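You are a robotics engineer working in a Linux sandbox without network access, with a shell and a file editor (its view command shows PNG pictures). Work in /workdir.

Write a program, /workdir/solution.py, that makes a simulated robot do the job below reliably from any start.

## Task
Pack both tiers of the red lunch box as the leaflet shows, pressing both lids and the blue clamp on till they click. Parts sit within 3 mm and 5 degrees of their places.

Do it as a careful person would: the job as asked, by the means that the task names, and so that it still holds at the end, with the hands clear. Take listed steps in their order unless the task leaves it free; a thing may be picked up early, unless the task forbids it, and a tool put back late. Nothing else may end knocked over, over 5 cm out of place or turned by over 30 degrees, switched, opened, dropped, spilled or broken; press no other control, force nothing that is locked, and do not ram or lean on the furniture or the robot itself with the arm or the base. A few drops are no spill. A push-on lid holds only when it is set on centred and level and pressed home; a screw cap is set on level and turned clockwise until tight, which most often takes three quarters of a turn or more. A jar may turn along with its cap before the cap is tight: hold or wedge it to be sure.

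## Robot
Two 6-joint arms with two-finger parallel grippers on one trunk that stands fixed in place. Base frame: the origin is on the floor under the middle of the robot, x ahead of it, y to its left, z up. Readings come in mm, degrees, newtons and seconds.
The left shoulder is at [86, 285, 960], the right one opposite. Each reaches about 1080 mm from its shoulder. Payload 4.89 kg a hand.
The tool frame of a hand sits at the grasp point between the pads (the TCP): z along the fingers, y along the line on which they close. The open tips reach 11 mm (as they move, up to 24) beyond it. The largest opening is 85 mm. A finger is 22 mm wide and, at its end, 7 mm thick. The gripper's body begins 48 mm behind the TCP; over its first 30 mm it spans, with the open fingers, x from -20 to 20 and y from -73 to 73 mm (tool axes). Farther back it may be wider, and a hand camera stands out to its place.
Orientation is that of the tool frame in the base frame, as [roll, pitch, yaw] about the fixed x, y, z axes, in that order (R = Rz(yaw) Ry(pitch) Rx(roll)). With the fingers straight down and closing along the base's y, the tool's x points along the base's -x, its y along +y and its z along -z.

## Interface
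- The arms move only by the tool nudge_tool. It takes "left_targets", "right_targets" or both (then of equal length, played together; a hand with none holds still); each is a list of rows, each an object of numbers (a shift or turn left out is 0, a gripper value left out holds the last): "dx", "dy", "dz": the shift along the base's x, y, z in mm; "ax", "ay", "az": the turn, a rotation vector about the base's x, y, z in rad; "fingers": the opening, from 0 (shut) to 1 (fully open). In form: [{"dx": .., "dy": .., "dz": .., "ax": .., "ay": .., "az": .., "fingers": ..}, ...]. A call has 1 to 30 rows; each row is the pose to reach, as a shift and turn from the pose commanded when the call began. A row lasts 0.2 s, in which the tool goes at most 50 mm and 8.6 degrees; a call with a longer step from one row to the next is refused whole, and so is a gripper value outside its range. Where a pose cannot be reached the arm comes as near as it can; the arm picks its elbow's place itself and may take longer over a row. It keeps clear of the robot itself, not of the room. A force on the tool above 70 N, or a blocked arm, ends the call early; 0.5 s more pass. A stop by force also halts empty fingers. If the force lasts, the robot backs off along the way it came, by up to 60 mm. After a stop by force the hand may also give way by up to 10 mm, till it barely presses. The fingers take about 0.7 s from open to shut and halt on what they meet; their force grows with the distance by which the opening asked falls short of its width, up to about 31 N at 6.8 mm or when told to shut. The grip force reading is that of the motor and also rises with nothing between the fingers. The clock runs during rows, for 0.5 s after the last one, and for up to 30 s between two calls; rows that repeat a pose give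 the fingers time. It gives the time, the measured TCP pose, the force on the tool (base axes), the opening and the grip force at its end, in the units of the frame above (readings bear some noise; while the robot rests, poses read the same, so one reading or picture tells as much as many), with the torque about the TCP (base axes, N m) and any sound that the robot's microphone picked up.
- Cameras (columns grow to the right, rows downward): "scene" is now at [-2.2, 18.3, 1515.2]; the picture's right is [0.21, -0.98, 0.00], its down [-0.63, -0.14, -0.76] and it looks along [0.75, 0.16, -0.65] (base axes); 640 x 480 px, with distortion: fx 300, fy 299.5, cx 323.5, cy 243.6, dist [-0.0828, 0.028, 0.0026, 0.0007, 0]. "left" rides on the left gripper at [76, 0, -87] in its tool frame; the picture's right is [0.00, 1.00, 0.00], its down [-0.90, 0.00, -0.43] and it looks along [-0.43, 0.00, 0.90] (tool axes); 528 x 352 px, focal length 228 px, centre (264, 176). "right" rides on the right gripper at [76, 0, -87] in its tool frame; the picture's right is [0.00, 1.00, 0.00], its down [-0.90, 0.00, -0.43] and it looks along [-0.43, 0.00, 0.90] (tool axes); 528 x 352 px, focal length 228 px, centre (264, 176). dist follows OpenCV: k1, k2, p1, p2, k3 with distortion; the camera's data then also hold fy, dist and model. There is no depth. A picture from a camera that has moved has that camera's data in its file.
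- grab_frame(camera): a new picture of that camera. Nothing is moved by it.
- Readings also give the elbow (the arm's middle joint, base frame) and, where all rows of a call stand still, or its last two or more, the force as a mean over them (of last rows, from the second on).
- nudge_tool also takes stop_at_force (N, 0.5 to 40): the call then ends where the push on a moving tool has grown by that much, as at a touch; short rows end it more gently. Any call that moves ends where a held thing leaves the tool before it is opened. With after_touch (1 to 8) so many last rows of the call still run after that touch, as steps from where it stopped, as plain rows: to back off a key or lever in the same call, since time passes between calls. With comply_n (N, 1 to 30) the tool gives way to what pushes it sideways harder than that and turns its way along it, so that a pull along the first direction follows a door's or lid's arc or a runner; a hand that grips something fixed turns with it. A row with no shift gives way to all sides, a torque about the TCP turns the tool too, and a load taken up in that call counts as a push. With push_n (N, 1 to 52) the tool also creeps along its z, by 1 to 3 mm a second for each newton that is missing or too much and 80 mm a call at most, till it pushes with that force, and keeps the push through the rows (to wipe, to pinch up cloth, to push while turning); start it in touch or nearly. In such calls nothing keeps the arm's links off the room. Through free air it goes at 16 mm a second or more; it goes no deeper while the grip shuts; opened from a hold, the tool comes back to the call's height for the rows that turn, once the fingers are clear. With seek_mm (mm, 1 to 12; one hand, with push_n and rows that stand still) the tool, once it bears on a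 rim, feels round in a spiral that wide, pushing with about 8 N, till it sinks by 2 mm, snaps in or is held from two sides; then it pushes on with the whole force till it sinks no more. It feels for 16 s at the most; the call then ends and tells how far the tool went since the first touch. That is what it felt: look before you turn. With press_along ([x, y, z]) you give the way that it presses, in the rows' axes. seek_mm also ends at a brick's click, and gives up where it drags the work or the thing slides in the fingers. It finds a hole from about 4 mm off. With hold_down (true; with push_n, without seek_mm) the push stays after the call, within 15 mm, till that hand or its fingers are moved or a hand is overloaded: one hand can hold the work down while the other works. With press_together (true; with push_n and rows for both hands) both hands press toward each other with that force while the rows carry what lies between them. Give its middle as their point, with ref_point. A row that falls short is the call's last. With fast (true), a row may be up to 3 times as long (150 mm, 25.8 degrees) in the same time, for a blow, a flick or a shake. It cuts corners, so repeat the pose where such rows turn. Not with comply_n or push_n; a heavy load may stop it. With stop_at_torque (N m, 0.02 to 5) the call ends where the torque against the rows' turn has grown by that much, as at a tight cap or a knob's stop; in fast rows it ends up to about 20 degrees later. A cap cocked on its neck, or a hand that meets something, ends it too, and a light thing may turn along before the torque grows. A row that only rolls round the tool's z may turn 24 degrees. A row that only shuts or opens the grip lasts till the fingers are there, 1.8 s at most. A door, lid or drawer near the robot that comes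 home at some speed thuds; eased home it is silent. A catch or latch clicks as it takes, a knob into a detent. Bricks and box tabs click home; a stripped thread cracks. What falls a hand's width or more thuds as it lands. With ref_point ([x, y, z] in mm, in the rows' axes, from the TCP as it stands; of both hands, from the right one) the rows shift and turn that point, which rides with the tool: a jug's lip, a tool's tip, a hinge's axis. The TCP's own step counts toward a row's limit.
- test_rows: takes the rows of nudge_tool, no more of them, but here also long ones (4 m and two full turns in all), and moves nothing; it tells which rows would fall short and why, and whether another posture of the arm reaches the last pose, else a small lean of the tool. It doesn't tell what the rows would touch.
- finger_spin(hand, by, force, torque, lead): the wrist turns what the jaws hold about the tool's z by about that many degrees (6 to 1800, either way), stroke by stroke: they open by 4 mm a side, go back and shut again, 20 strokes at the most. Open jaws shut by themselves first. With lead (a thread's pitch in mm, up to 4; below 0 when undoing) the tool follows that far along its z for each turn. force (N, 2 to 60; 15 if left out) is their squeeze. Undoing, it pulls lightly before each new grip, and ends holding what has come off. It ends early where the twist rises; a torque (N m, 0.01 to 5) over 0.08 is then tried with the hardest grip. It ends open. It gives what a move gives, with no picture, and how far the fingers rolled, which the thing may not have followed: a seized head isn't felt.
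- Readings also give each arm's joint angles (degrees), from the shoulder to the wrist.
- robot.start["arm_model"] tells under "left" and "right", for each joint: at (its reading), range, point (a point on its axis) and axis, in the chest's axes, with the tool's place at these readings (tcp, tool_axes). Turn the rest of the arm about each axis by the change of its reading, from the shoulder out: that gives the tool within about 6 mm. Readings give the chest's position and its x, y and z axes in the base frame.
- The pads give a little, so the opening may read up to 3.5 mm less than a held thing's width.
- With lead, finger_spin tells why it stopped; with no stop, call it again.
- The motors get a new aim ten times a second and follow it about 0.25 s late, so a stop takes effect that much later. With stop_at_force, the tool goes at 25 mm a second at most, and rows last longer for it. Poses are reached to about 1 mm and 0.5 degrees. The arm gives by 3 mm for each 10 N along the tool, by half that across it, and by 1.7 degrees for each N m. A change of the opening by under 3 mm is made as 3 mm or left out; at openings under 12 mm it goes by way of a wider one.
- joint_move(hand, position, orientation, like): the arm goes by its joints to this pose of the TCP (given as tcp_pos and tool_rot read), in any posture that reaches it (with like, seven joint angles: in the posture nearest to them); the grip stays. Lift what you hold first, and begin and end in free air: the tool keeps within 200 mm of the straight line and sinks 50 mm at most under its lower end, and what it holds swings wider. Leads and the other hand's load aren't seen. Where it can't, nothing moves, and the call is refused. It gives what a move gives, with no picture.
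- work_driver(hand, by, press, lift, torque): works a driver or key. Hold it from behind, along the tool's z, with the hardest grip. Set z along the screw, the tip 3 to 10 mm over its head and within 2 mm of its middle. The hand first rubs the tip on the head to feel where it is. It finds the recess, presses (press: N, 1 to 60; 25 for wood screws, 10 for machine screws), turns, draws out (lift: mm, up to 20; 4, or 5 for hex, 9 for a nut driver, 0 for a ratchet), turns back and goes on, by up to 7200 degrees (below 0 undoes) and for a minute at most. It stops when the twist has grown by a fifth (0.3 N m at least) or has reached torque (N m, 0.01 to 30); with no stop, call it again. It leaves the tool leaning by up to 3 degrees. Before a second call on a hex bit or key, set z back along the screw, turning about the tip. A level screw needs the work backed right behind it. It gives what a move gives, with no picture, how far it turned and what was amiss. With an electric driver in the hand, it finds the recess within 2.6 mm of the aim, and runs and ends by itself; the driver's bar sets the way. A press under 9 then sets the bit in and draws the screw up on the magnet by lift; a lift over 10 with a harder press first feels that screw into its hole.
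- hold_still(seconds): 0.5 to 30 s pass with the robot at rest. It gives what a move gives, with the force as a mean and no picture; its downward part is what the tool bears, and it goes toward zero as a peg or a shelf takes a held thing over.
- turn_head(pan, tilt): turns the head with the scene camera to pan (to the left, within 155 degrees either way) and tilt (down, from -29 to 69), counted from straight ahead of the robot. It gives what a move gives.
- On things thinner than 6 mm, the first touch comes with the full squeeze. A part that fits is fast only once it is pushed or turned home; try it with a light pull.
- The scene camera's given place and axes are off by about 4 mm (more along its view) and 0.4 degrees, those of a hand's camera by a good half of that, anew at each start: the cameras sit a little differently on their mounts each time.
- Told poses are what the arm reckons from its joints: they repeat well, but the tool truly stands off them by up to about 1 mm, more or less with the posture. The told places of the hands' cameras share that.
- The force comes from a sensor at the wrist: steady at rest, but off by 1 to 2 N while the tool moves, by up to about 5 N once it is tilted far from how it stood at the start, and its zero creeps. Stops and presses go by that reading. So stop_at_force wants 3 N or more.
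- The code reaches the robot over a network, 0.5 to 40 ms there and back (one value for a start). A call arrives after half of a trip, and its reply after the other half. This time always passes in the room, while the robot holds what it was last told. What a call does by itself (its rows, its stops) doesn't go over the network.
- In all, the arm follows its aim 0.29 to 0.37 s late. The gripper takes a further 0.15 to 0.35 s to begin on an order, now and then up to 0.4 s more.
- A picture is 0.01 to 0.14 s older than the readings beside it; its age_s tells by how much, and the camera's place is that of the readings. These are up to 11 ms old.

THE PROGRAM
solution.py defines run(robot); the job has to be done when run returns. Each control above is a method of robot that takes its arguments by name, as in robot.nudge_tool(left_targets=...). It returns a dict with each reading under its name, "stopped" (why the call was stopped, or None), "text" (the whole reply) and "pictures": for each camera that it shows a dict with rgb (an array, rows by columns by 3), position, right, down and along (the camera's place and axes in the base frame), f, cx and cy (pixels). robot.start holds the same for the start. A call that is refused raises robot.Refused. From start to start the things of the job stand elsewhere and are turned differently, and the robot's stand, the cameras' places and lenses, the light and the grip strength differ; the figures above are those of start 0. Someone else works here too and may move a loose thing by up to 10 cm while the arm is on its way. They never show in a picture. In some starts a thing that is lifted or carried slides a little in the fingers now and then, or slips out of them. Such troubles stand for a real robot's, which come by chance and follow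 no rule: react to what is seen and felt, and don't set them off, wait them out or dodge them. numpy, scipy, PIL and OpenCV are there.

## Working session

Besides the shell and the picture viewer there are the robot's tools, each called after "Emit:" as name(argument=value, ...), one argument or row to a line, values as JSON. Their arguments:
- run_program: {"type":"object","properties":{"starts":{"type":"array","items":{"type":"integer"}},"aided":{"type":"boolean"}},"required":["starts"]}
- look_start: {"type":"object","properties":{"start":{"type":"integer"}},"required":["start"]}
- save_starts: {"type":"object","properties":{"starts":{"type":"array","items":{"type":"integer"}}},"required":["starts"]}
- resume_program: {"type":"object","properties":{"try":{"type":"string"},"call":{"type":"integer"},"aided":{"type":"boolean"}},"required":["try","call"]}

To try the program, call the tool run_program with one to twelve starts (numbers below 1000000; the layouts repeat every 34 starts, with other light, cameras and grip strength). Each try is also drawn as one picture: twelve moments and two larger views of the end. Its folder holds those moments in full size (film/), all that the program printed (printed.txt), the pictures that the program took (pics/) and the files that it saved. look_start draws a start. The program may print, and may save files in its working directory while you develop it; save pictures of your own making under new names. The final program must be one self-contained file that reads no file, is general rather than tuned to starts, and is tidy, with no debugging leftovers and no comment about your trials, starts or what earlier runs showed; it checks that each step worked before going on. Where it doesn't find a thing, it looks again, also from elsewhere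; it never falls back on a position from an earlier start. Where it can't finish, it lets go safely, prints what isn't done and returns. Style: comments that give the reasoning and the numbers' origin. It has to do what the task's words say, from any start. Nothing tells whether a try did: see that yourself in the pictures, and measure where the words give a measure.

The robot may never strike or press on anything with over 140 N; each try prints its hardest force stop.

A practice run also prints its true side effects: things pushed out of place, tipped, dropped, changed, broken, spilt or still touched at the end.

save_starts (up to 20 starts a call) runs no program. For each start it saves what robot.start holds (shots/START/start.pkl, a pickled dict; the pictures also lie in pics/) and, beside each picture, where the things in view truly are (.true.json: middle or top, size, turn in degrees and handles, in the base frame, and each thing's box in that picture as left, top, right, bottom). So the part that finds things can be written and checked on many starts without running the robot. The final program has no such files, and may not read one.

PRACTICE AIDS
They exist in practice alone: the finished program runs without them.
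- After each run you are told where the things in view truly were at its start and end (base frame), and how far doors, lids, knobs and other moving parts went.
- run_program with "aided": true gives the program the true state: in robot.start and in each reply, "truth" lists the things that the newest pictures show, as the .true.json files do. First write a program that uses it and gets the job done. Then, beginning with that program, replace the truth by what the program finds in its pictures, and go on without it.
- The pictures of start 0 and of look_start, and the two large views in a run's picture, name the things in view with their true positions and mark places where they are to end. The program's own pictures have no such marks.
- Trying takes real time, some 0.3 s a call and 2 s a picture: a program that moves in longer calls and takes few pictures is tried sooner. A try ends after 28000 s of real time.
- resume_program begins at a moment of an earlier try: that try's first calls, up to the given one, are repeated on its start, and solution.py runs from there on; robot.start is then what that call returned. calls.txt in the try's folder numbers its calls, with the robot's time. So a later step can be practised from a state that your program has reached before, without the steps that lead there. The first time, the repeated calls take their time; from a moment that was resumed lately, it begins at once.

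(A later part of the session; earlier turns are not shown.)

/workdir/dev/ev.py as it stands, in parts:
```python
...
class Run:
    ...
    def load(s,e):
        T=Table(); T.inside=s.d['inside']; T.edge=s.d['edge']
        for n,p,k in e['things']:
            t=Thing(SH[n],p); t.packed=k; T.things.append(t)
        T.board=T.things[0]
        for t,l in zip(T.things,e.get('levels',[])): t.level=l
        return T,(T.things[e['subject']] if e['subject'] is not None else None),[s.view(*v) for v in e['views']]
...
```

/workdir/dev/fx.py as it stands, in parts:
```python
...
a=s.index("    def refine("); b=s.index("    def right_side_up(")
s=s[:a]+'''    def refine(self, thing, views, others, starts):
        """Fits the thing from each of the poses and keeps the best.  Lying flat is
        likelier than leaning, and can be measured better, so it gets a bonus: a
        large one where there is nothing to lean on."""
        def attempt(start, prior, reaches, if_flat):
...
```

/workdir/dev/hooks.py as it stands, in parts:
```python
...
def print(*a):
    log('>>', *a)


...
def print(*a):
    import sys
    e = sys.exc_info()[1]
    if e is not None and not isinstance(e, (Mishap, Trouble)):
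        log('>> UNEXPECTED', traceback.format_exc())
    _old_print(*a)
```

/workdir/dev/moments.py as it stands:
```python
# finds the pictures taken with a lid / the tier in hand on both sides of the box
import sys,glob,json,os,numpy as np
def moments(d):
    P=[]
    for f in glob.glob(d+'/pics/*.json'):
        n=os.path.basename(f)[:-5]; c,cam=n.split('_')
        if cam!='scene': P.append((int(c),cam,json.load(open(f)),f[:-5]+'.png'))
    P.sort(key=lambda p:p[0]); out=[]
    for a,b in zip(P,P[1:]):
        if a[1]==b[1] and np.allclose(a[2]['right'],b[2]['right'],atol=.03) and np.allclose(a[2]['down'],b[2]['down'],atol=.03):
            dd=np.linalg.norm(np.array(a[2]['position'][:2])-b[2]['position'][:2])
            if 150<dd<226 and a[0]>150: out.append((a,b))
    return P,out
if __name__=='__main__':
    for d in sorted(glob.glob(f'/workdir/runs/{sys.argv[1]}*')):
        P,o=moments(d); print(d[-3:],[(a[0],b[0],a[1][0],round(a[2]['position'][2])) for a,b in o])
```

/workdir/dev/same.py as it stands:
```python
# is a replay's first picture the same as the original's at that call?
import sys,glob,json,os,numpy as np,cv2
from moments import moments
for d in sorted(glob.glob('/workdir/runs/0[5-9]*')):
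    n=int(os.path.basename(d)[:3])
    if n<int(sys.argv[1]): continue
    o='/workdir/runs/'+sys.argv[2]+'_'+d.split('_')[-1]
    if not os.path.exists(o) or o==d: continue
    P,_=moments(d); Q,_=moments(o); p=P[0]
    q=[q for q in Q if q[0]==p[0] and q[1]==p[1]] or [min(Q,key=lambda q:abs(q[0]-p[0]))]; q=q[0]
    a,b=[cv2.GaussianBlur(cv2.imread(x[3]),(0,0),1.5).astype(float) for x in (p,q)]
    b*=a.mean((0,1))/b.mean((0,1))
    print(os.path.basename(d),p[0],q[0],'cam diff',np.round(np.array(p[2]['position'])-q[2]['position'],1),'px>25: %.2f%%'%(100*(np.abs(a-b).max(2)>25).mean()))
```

```bash
cp /workdir/dev/final_060.py /workdir/solution.py; md5sum /workdir/solution.py; cd /workdir/dev; python same.py 73 060
```

```text
95bbc3c8a3eb8bf8e2450281fc88b7e8  /workdir/solution.py
073_start275 940 939 cam diff [ 0.   0.1 -0.1] px>25: 0.14%
074_start274 1421 1420 cam diff [-0.3  0.3  0. ] px>25: 0.00%
```

Emit:
run_program(
  starts=[340,347,349,351,352,353,354,355,357,358,359],
)

```text
start 340: the program ran to its end; ended at 615 s after 302 calls; force stops 0; side effects: bx divider on the floor; picture: runs/075_start340/film.png
truly, at the start (base frame, mm): lunch box middle [755.0, 228.0, 753.0], turned -175.0 degrees; box divider middle [579.0, 204.0, 747.0], turned -176.0 degrees; side dish tier middle [723.0, 380.0, 753.0], turned -1.0 degrees; rice roll middle [730.0, -286.0, 745.0], turned -9.0 degrees; rice roll middle [951.0, 115.0, 745.0], turned 38.0 degrees; rice roll middle [885.0, -261.0, 745.0], turned 135.0 degrees; sesame toast finger middle [689.0, 107.0, 746.0], turned 60.0 degrees; sesame toast finger middle [732.0, -66.0, 752.0], turned -127.0 degrees; salad cup middle [916.0, 242.0, 743.0], turned -135.0 degrees; stew cup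 middle [675.0, 9.0, 755.0], turned -78.0 degrees; omelette slice middle [880.0, 139.0, 740.0], turned 11.0 degrees; omelette slice middle [587.0, -143.0, 742.0], turned 82.0 degrees; small sausage middle [854.0, -108.0, 751.0], turned 169.0 degrees; small sausage middle [987.0, -218.0, 739.0], turned 43.0 degrees; cherry tomato middle [593.0, -211.0, 741.0], turned -22.0 degrees; cherry tomato middle [710.0, -169.0, 753.0], turned -171.0 degrees
truly, at the end (base frame, mm): lunch box middle [755.0, 228.0, 753.0], turned -175.0 degrees; box divider middle [386.0, -111.0, 7.0], turned -62.0 degrees; side dish tier middle [723.0, 380.0, 753.0], turned -1.0 degrees; rice roll middle [730.0, -286.0, 745.0], turned -9.0 degrees; rice roll middle [951.0, 115.0, 745.0], turned 38.0 degrees; rice roll middle [885.0, -261.0, 745.0], turned 135.0 degrees; sesame toast finger middle [689.0, 107.0, 746.0], turned 60.0 degrees; sesame toast finger middle [732.0, -66.0, 752.0], turned -127.0 degrees; salad cup middle [916.0, 242.0, 743.0], turned -135.0 degrees; stew cup middle [675.0, 9.0, 755.0], turned -78.0 degrees; omelette slice middle [880.0, 139.0, 740.0], turned 11.0 degrees; omelette slice middle [587.0, -143.0, 742.0], turned 82.0 degrees; small sausage middle [854.0, -108.0, 751.0], turned 169.0 degrees; small sausage middle [987.0, -218.0, 739.0], turned 43.0 degrees; cherry tomato middle [593.0, -211.0, 741.0], turned -22.0 degrees; cherry tomato middle [710.0, -169.0, 753.0], turned -171.0 degrees
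Trying again: the left arm was stopped in row 1 (left hand): the held thing left the tool; the commanded pose is now the measured one.
The divider is not where it was; looking for it.
The divider is not where it was; looking for it.
The divider is not where it was; looking for it.
The divider is not where it was; looking for it.
Stopping: the divider is not to be found. Not done: divider, rice roll, rice roll, rice roll, toast finger, toast finger, white lid, upper tier, salad cup, stew cup, omelette slice, omelette slice, sausage, sausage, broccoli, broccoli, tomato, tomato, red lid, clamp

start 347: the program ran to its end; ended at 2213 s after 1157 calls; force stops 0; side effects: none; picture: runs/075_start347/film.png
truly, at the start (base frame, mm): lunch box middle [759.0, 107.0, 753.0], turned 105.0 degrees; box divider middle [943.0, 169.0, 747.0], turned 153.0 degrees; side dish tier middle [810.0, 296.0, 753.0], turned -3.0 degrees; rice roll middle [679.0, -109.0, 757.0], turned 95.0 degrees; rice roll middle [595.0, -309.0, 745.0], turned -179.0 degrees; rice roll middle [751.0, -90.0, 757.0], turned -109.0 degrees; sesame toast finger middle [782.0, -214.0, 752.0], turned -55.0 degrees; sesame toast finger middle [762.0, -387.0, 740.0], turned -49.0 degrees; salad cup middle [915.0, -200.0, 755.0], turned 3.0 degrees; stew cup middle [660.0, -343.0, 755.0], turned -16.0 degrees; omelette slice middle [854.0, -242.0, 754.0], turned 109.0 degrees; omelette slice middle [800.0, -6.0, 740.0], turned 12.0 degrees; small sausage middle [831.0, -310.0, 751.0], turned -164.0 degrees; small sausage middle [935.0, -289.0, 746.0], turned -155.0 degrees; cherry tomato middle [593.0, -47.0, 741.0], turned 35.0 degrees; cherry tomato middle [877.0, -382.0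, 742.0], turned 109.0 degrees
truly, at the end (base frame, mm): lunch box middle [755.0, 107.0, 753.0], turned 105.0 degrees; side dish tier middle [755.0, 107.0, 808.0], turned -75.0 degrees; sealing lid middle [755.0, 107.0, 781.0], turned 105.0 degrees; lunch box lid middle [755.0, 107.0, 836.0], turned -75.0 degrees; lid clamp middle [755.0, 107.0, 803.0], turned 105.0 degrees
Trying again: the rice roll has slipped out of the hand.
The rice roll is not where it was; looking for it.
Trying again: the right arm was stopped in row 3 (right hand): the held thing left the tool; the commanded pose is now the measured one.
Trying again: the omelette slice has gone from under the hand.
The omelette slice is not where it was; looking for it.
The lunch box is packed and closed.

start 349: the program ran to its end; ended at 2115 s after 1072 calls; force stops 0; side effects: none; picture: runs/075_start349/film.png
truly, at the start (base frame, mm): lunch box middle [786.0, 86.0, 753.0], turned -152.0 degrees; box divider middle [618.0, 160.0, 747.0], turned 31.0 degrees; side dish tier middle [777.0, 267.0, 753.0], turned 6.0 degrees; rice roll middle [830.0, -226.0, 757.0], turned 161.0 degrees; rice roll middle [618.0, -62.0, 757.0], turned 113.0 degrees; rice roll middle [966.0, -59.0, 745.0], turned 75.0 degrees; sesame toast finger middle [685.0, -329.0, 752.0], turned 13.0 degrees; sesame toast finger middle [715.0, -139.0, 752.0], turned -149.0 degrees; salad cup middle [930.0, 187.0, 743.0], turned -165.0 degrees; stew cup middle [787.0, -139.0, 755.0], turned -79.0 degrees; omelette slice middle [607.0, 41.0, 742.0], turned -4.0 degrees; omelette slice middle [624.0, -304.0, 754.0], turned -37.0 degrees; small sausage middle [907.0, -336.0, 751.0], turned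 -104.0 degrees; small sausage middle [966.0, -135.0, 739.0], turned -56.0 degrees; cherry tomato middle [734.0, -395.0, 741.0], turned -43.0 degrees; cherry tomato middle [642.0, -376.0, 741.0], turned 39.0 degrees
truly, at the end (base frame, mm): lunch box middle [789.0, 86.0, 753.0], turned -152.0 degrees; side dish tier middle [789.0, 86.0, 808.0], turned 28.0 degrees; sealing lid middle [789.0, 86.0, 781.0], turned -152.0 degrees; lunch box lid middle [789.0, 86.0, 836.0], turned 28.0 degrees; lid clamp middle [789.0, 86.0, 803.0], turned -152.0 degrees
The toast finger is not where it was; looking for it.
The lunch box is packed and closed.

start 351: the program ran to its end; ended at 2277 s after 1207 calls; force stops 0; side effects: none; picture: runs/075_start351/film.png
truly, at the start (base frame, mm): lunch box middle [790.0, 123.0, 753.0], turned 179.0 degrees; box divider middle [636.0, 271.0, 747.0], turned 95.0 degrees; side dish tier middle [804.0, 346.0, 753.0], turned 2.0 degrees; rice roll middle [627.0, -152.0, 757.0], turned -143.0 degrees; rice roll middle [844.0, -174.0, 757.0], turned 147.0 degrees; rice roll middle [620.0, 41.0, 750.0], turned -168.0 degrees; sesame toast finger middle [915.0, -122.0, 752.0], turned -153.0 degrees; sesame toast finger middle [835.0, -345.0, 740.0], turned 41.0 degrees; salad cup middle [925.0, 132.0, 743.0], turned -163.0 degrees; stew cup middle [857.0, -38.0, 755.0], turned 96.0 degrees; omelette slice middle [593.0, 121.0, 742.0], turned 30.0 degrees; omelette slice middle [651.0, -253.0, 754.0], turned 108.0 degrees; small sausage middle [933.0, 30.0, 739.0], turned -98.0 degrees; small sausage middle [604.0, 206.0, 739.0], turned -49.0 degrees; cherry tomato middle [713.0, -328.0, 741.0], turned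 146.0 degrees; cherry tomato middle [622.0, -351.0, 741.0], turned 16.0 degrees
truly, at the end (base frame, mm): lunch box middle [791.0, 125.0, 753.0], turned 179.0 degrees; side dish tier middle [791.0, 125.0, 808.0], turned -1.0 degrees; sealing lid middle [791.0, 125.0, 781.0], turned 179.0 degrees; lunch box lid middle [791.0, 125.0, 836.0], turned -1.0 degrees; lid clamp middle [791.0, 125.0, 803.0], turned 179.0 degrees
The rice roll is not where it was; looking for it.
Trying again: the rice roll has slipped out of the hand.
The rice roll is not where it was; looking for it.
Trying again: the left arm was stopped in row 5 (left hand): the held thing left the tool; the commanded pose is now the measured one.
The lunch box is packed and closed.

start 352: the program ran to its end; ended at 2246 s after 1156 calls; force stops 0; side effects: none; picture: runs/075_start352/film.png
truly, at the start (base frame, mm): lunch box middle [907.0, 83.0, 753.0], turned -1.0 degrees; box divider middle [627.0, 255.0, 747.0], turned 127.0 degrees; side dish tier middle [799.0, 246.0, 753.0], turned -15.0 degrees; rice roll middle [918.0, -279.0, 757.0], turned 4.0 degrees; rice roll middle [706.0, -319.0, 757.0], turned -20.0 degrees; rice roll middle [661.0, 20.0, 745.0], turned -32.0 degrees; sesame toast finger middle [633.0, -272.0, 752.0], turned -99.0 degrees; sesame toast finger middle [627.0, -391.0, 740.0], turned -113.0 degrees; salad cup middle [648.0, -63.0, 755.0], turned 73.0 degrees; stew cup middle [890.0, -118.0, 755.0], turned -152.0 degrees; omelette slice middle [758.0, -387.0, 742.0], turned -94.0 degrees; omelette slice middle [685.0, 132.0, 742.0], turned 7.0 degrees; small sausage middle [957.0, -181.0, 739.0], turned -174.0 degrees; small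 sausage middle [744.0, -77.0, 751.0], turned 125.0 degrees; cherry tomato middle [769.0, 3.0, 741.0], turned -93.0 degrees; cherry tomato middle [831.0, -12.0, 741.0], turned -114.0 degrees
truly, at the end (base frame, mm): lunch box middle [821.0, 105.0, 753.0], turned -1.0 degrees; side dish tier middle [821.0, 104.0, 808.0], turned -1.0 degrees; sealing lid middle [821.0, 105.0, 781.0], turned 179.0 degrees; lunch box lid middle [821.0, 104.0, 836.0], turned -1.0 degrees; lid clamp middle [821.0, 105.0, 803.0], turned -1.0 degrees
The lunch box is packed and closed.

start 353: the program ran to its end; ended at 2162 s after 1101 calls; force stops 0; side effects: none; picture: runs/075_start353/film.png
truly, at the start (base frame, mm): lunch box middle [769.0, 115.0, 753.0], turned -82.0 degrees; box divider middle [644.0, 154.0, 747.0], turned 175.0 degrees; side dish tier middle [818.0, 294.0, 753.0], turned 0.0 degrees; rice roll middle [620.0, -204.0, 757.0], turned 70.0 degrees; rice roll middle [656.0, 12.0, 745.0], turned -46.0 degrees; rice roll middle [596.0, -273.0, 746.0], turned 7.0 degrees; sesame toast finger middle [790.0, -240.0, 752.0], turned -148.0 degrees; sesame toast finger middle [605.0, -365.0, 745.0], turned -83.0 degrees; salad cup middle [944.0, -254.0, 749.0], turned -145.0 degrees; stew cup middle [845.0, -330.0, 755.0], turned -42.0 degrees; omelette slice middle [705.0, -241.0, 754.0], turned 163.0 degrees; omelette slice middle [968.0, -89.0, 742.0], turned -108.0 degrees; small sausage middle [842.0, -198.0, 751.0], turned 84.0 degrees; small sausage middle [948.0, -177.0, 739.0], turned -70.0 degrees; cherry tomato middle [700.0, -170.0, 753.0], turned -38.0 degrees; cherry tomato middle [691.0, -388.0, 741.0], turned 63.0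 degrees
truly, at the end (base frame, mm): lunch box middle [770.0, 113.0, 753.0], turned -83.0 degrees; side dish tier middle [770.0, 112.0, 808.0], turned -83.0 degrees; sealing lid middle [770.0, 113.0, 781.0], turned 97.0 degrees; lunch box lid middle [770.0, 112.0, 836.0], turned -83.0 degrees; lid clamp middle [770.0, 113.0, 803.0], turned -83.0 degrees
The lunch box is packed and closed.

start 354: the program ran to its end; ended at 2036 s after 1056 calls; force stops 0; side effects: none; picture: runs/075_start354/film.png
truly, at the start (base frame, mm): lunch box middle [796.0, -106.0, 753.0], turned -95.0 degrees; box divider middle [683.0, -69.0, 747.0], turned 153.0 degrees; side dish tier middle [761.0, 112.0, 753.0], turned 9.0 degrees; rice roll middle [675.0, -218.0, 750.0], turned 19.0 degrees; rice roll middle [863.0, -248.0, 757.0], turned 176.0 degrees; rice roll middle [615.0, -602.0, 745.0], turned 159.0 degrees; sesame toast finger middle [613.0, -343.0, 752.0], turned 110.0 degrees; sesame toast finger middle [903.0, -537.0, 752.0], turned -55.0 degrees; salad cup middle [574.0, -253.0, 743.0], turned 158.0 degrees; stew cup middle [659.0, -467.0, 755.0], turned -78.0 degrees; omelette slice middle [915.0, -141.0, 742.0], turned -163.0 degrees; omelette slice middle [588.0, -453.0, 742.0], turned -127.0 degrees; small sausage middle [986.0, -146.0, 739.0], turned -90.0 degrees; small sausage middle [854.0, -483.0, 751.0], turned 131.0 degrees; cherry tomato middle [803.0, -460.0, 753.0], turned 103.0 degrees; cherry tomato middle [780.0, -371.0, 753.0], turned 149.0 degrees
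truly, at the end (base frame, mm): lunch box middle [779.0, -48.0, 753.0], turned -80.0 degrees; side dish tier middle [779.0, -49.0, 808.0], turned 100.0 degrees; sealing lid middle [779.0, -48.0, 781.0], turned -80.0 degrees; lunch box lid middle [779.0, -49.0, 836.0], turned 100.0 degrees; lid clamp middle [779.0, -48.0, 803.0], turned 101.0 degrees
Trying again: the red lid has slipped out of the hand.
Trying again: the left arm was stopped in row 5 (left hand): the held thing left the tool; the commanded pose is now the measured one.
The lunch box is packed and closed.

start 355: the program ran to its end; ended at 2314 s after 1193 calls; force stops 0; side effects: none; picture: runs/075_start355/film.png
truly, at the start (base frame, mm): lunch box middle [890.0, 227.0, 753.0], turned -171.0 degrees; box divider middle [719.0, 231.0, 747.0], turned -63.0 degrees; side dish tier middle [719.0, 372.0, 753.0], turned 176.0 degrees; rice roll middle [861.0, 65.0, 757.0], turned -155.0 degrees; rice roll middle [693.0, -145.0, 757.0], turned 39.0 degrees; rice roll middle [749.0, -284.0, 745.0], turned -167.0 degrees; sesame toast finger middle [600.0, -98.0, 747.0], turned 39.0 degrees; sesame toast finger middle [822.0, -132.0, 752.0], turned -110.0 degrees; salad cup middle [968.0, -99.0, 743.0], turned 65.0 degrees; stew cup middle [907.0, -198.0, 755.0], turned -117.0 degrees; omelette slice middle [734.0, 61.0, 754.0], turned 144.0 degrees; omelette slice middle [592.0, 252.0, 742.0], turned 73.0 degrees; small sausage middle [901.0, -24.0, 751.0], turned 165.0 degrees; small sausage middle [803.0, -61.0, 751.0], turned 137.0 degrees; cherry tomato middle [965.0, 36.0, 741.0], turned -158.0 degrees; cherry tomato middle [586.0, -213.0, 741.0], turned 62.0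 degrees
truly, at the end (base frame, mm): lunch box middle [869.0, 217.0, 753.0], turned -112.0 degrees; side dish tier middle [868.0, 217.0, 808.0], turned -112.0 degrees; sealing lid middle [869.0, 217.0, 781.0], turned 68.0 degrees; lunch box lid middle [868.0, 217.0, 836.0], turned -112.0 degrees; lid clamp middle [869.0, 217.0, 803.0], turned -112.0 degrees
The lunch box is packed and closed.

start 357: the program ran to its end; ended at 2005 s after 1023 calls; force stops 0; side effects: none; picture: runs/075_start357/film.png
truly, at the start (base frame, mm): lunch box middle [777.0, 116.0, 753.0], turned -94.0 degrees; box divider middle [648.0, 129.0, 747.0], turned -88.0 degrees; side dish tier middle [800.0, 280.0, 753.0], turned 0.0 degrees; rice roll middle [803.0, -153.0, 757.0], turned -134.0 degrees; rice roll middle [635.0, 21.0, 745.0], turned -154.0 degrees; rice roll middle [667.0, -402.0, 745.0], turned 57.0 degrees; sesame toast finger middle [600.0, -173.0, 747.0], turned 84.0 degrees; sesame toast finger middle [886.0, -337.0, 752.0], turned 23.0 degrees; salad cup middle [935.0, -253.0, 751.0], turned -25.0 degrees; stew cup middle [604.0, -257.0, 750.0], turned 80.0 degrees; omelette slice middle [879.0, 56.0, 742.0], turned -88.0 degrees; omelette slice middle [836.0, -227.0, 754.0], turned -72.0 degrees; small sausage middle [690.0, -237.0, 751.0], turned 113.0 degrees; small sausage middle [968.0, -32.0, 739.0], turned -137.0 degrees; cherry tomato middle [713.0, -318.0, 753.0], turned 90.0 degrees; cherry tomato middle [798.0, -391.0, 741.0], turned -40.0 degrees
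truly, at the end (base frame, mm): lunch box middle [777.0, 114.0, 753.0], turned -94.0 degrees; side dish tier middle [777.0, 114.0, 808.0], turned -94.0 degrees; sealing lid middle [777.0, 114.0, 781.0], turned -94.0 degrees; lunch box lid middle [777.0, 114.0, 836.0], turned 86.0 degrees; lid clamp middle [777.0, 114.0, 803.0], turned 86.0 degrees
The lunch box is packed and closed.

start 358: the program ran to its end; ended at 2019 s after 1057 calls; force stops 0; side effects: none; picture: runs/075_start358/film.png
truly, at the start (base frame, mm): lunch box middle [774.0, 40.0, 753.0], turned -4.0 degrees; box divider middle [642.0, 145.0, 747.0], turned 99.0 degrees; side dish tier middle [858.0, 245.0, 753.0], turned 86.0 degrees; rice roll middle [851.0, -250.0, 757.0], turned -67.0 degrees; rice roll middle [613.0, -126.0, 757.0], turned -131.0 degrees; rice roll middle [616.0, 66.0, 745.0], turned 92.0 degrees; sesame toast finger middle [616.0, -21.0, 746.0], turned 14.0 degrees; sesame toast finger middle [684.0, -252.0, 752.0], turned -63.0 degrees; salad cup middle [903.0, -111.0, 755.0], turned 152.0 degrees; stew cup middle [927.0, -209.0, 750.0], turned 172.0 degrees; omelette slice middle [757.0, -222.0, 754.0], turned 152.0 degrees; omelette slice middle [914.0, 33.0, 742.0], turned -9.0 degrees; small sausage middle [891.0, -317.0, 751.0], turned 164.0 degrees; small sausage middle [672.0, -339.0, 751.0], turned -143.0 degrees; cherry tomato middle [750.0, -100.0, 753.0], turned -103.0 degrees; cherry tomato middle [934.0, -260.0, 741.0], turned -98.0 degrees
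truly, at the end (base frame, mm): lunch box middle [779.0, 42.0, 753.0], turned -4.0 degrees; side dish tier middle [779.0, 42.0, 808.0], turned -4.0 degrees; sealing lid middle [779.0, 42.0, 781.0], turned -4.0 degrees; lunch box lid middle [779.0, 42.0, 836.0], turned -4.0 degrees; lid clamp middle [779.0, 42.0, 803.0], turned -3.0 degrees
The rice roll is not where it was; looking for it.
The lunch box is packed and closed.

start 359: the program ran to its end; ended at 2010 s after 1054 calls; force stops 0; side effects: none; picture: runs/075_start359/film.png
truly, at the start (base frame, mm): lunch box middle [779.0, -7.0, 753.0], turned -93.0 degrees; box divider middle [610.0, 55.0, 747.0], turned 161.0 degrees; side dish tier middle [798.0, 195.0, 753.0], turned 10.0 degrees; rice roll middle [749.0, -252.0, 757.0], turned -159.0 degrees; rice roll middle [624.0, -328.0, 757.0], turned 21.0 degrees; rice roll middle [889.0, -369.0, 757.0], turned -78.0 degrees; sesame toast finger middle [643.0, -492.0, 740.0], turned 179.0 degrees; sesame toast finger middle [779.0, -488.0, 740.0], turned -52.0 degrees; salad cup middle [970.0, -297.0, 743.0], turned 83.0 degrees; stew cup middle [671.0, -423.0, 755.0], turned -23.0 degrees; omelette slice middle [757.0, -313.0, 754.0], turned 175.0 degrees; omelette slice middle [921.0, -28.0, 742.0], turned -54.0 degrees; small sausage middle [967.0, -123.0, 739.0], turned -70.0 degrees; small sausage middle [912.0, 45.0, 739.0], turned 160.0 degrees; cherry tomato middle [886.0, -425.0, 753.0], turned 13.0 degrees; cherry tomato middle [589.0, -223.0, 741.0], turned 104.0 degrees
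truly, at the end (base frame, mm): lunch box middle [780.0, -8.0, 753.0], turned -93.0 degrees; side dish tier middle [779.0, -9.0, 808.0], turned -93.0 degrees; sealing lid middle [780.0, -8.0, 781.0], turned -93.0 degrees; lunch box lid middle [779.0, -9.0, 836.0], turned -94.0 degrees; lid clamp middle [780.0, -8.0, 803.0], turned 86.0 degrees
Trying again: the sausage has gone from under the hand.
The sausage is not where it was; looking for it.
The lunch box is packed and closed.
```

```bash
cd /workdir; ls runs | tail -11 | tr '\n' ' '
```

```text
075_start340 075_start347 075_start349 075_start351 075_start352 075_start353 075_start354 075_start355 075_start357 075_start358 075_start359 
```

View /workdir/runs/075_start340/film.png

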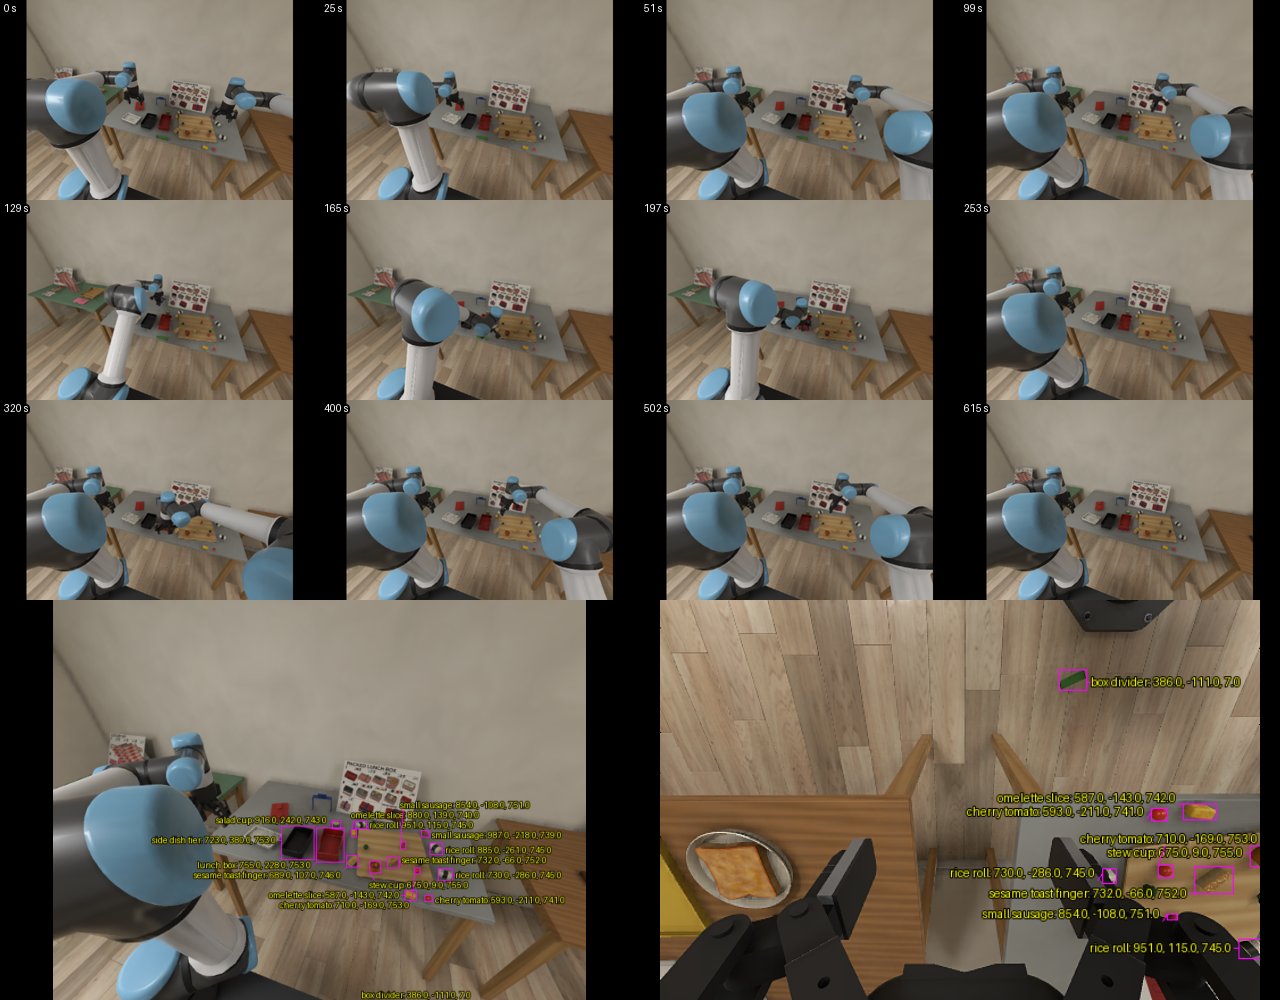

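```bash
cd /workdir/runs/075_start340; grep -n "left the tool" calls.txt | cut -c1-200; awk '{print substr($0,1,170)}' calls.txt | sed -n '1,4p'; ls pics | grep png | tr '\n' ' ' | cut -c1-1500; ls /workdir/src; wc -l /workdir/src/*.py
```

```text
1 2.5 s nudge_tool
2 6.2 s nudge_tool
3 10.3 s nudge_tool
4 10.3 s grab_frame
000_left.png 000_right.png 000_scene.png 005_left.png 008_left.png 010_left.png 013_left.png 015_left.png 018_left.png 020_left.png 023_left.png 025_left.png 028_left.png 032_right.png 034_right.png 037_right.png 039_right.png 042_right.png 044_right.png 047_right.png 049_right.png 052_right.png 054_right.png 079_left.png 083_left.png 086_left.png 090_left.png 094_left.png 105_left.png 107_left.png 112_left.png 114_left.png 118_left.png 120_left.png 122_left.png 125_left.png 127_left.png 129_left.png 131_left.png 134_left.png 136_left.png 138_left.png 140_left.png 142_left.png 147_right.png 149_right.png 151_right.png 154_right.png 156_right.png 158_right.png 160_right.png 162_right.png 165_right.png 167_right.png 171_right.png 173_right.png 177_right.png 179_right.png 182_right.png 184_right.png 188_left.png 191_left.png 193_left.png 195_left.png 197_left.png 199_left.png 201_left.png 204_left.png 206_left.png 208_left.png 212_right.png 214_right.png 217_right.png 219_right.png 221_right.png 223_right.png 225_right.png 227_right.png 229_right.png 232_right.png 235_right.png 237_right.png 242_right.png 246_left.png 248_left.png 250_left.png 253_left.png 255_left.png 257_left.png 259_left.png 261_left.png 263_left.png 265_left.png 269_right.png 271_right.png 273_right.png 275_right.png 277_right.png 279_right.png 281_right.png 283_right.png 285_right.png 288_right.png 291_right.png 293_right.png 297_right.png 302_left.png 304_left.png 306_left.png 308_left.png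 310_left.png 312
a_geometry.py
b_shapes.py
c_vision.py
d_table.py
e_arm.py
f_plan.py
g_job.py
   157 /workdir/src/a_geometry.py
   185 /workdir/src/b_shapes.py
   376 /workdir/src/c_vision.py
   502 /workdir/src/d_table.py
   342 /workdir/src/e_arm.py
   301 /workdir/src/f_plan.py
   575 /workdir/src/g_job.py
  2438 total
```

```bash
cd /workdir/runs/075_start340; python - <<'E'
import cv2,json,numpy as np
T=[]
for n in (79,83,86,90,94,105,107,112):
    im=cv2.imread(f'pics/{n:03d}_left.png'); j=json.load(open(f'pics/{n:03d}_left.json'))
    cv2.putText(im,f"{n} {np.round(j['position']).astype(int).tolist()}",(3,18),0,.6,(0,255,255),2); T.append(im)
    print(n,np.round(j['position']),np.round(j['along'],2),np.round(j['right'],2))
T.append(0*T[0])
cv2.imwrite('/workdir/tmp/a.png',np.vstack([np.hstack(T[k:k+3]) for k in (0,3,6)]))
E
sed -n '72,104p' calls.txt | tr '\n' ';'
```

```text
79 [685. 348. 958.] [ 0.24 -0.41 -0.88] [0.86 0.51 0.  ]
83 [824. 108. 958.] [-0.35  0.6  -0.72] [-0.87 -0.5   0.  ]
86 [678. 148. 913.] [-0.41  0.24 -0.88] [-0.5  -0.87  0.  ]
90 [507.  78. 886.] [ 0.32  0.56 -0.76] [-0.87  0.5  -0.  ]
94 [584. 130. 892.] [-0.04  0.43 -0.9 ] [-1.   -0.07  0.  ]
105 [506.  80. 887.] [ 0.32  0.56 -0.76] [-0.87  0.5   0.  ]
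107 [676. 148. 913.] [-0.41  0.24 -0.88] [-0.5  -0.86 -0.  ]
112 [652. 331. 885.] [-0.33 -0.56 -0.76] [ 0.87 -0.5  -0.  ]
72 172.1 s nudge_tool;73 173.6 s nudge_tool;74 173.6 s grab_frame;75 174.7 s nudge_tool;76 177.0 s nudge_tool;77 179.1 s nudge_tool;78 180.3 s nudge_tool;79 180.7 s nudge_tool;80 182.0 s nudge_tool;81 184.7 s nudge_tool;82 187.7 s nudge_tool;83 187.7 s grab_frame;84 192.0 s nudge_tool;85 192.0 s grab_frame;86 196.9 s nudge_tool;87 201.8 s nudge_tool;88 203.0 s nudge_tool;89 203.0 s grab_frame;90 205.8 s nudge_tool;91 205.8 s grab_frame;92 210.7 s nudge_tool;93 212.6 s nudge_tool;94 212.6 s grab_frame;95 217.5 s nudge_tool;96 217.5 s grab_frame;97 221.7 s nudge_tool;98 221.7 s grab_frame;99 224.3 s nudge_tool;100 224.3 s grab_frame;101 227.1 s nudge_tool;102 227.1 s grab_frame;103 230.8 s nudge_tool;104 230.8 s grab_frame;
```

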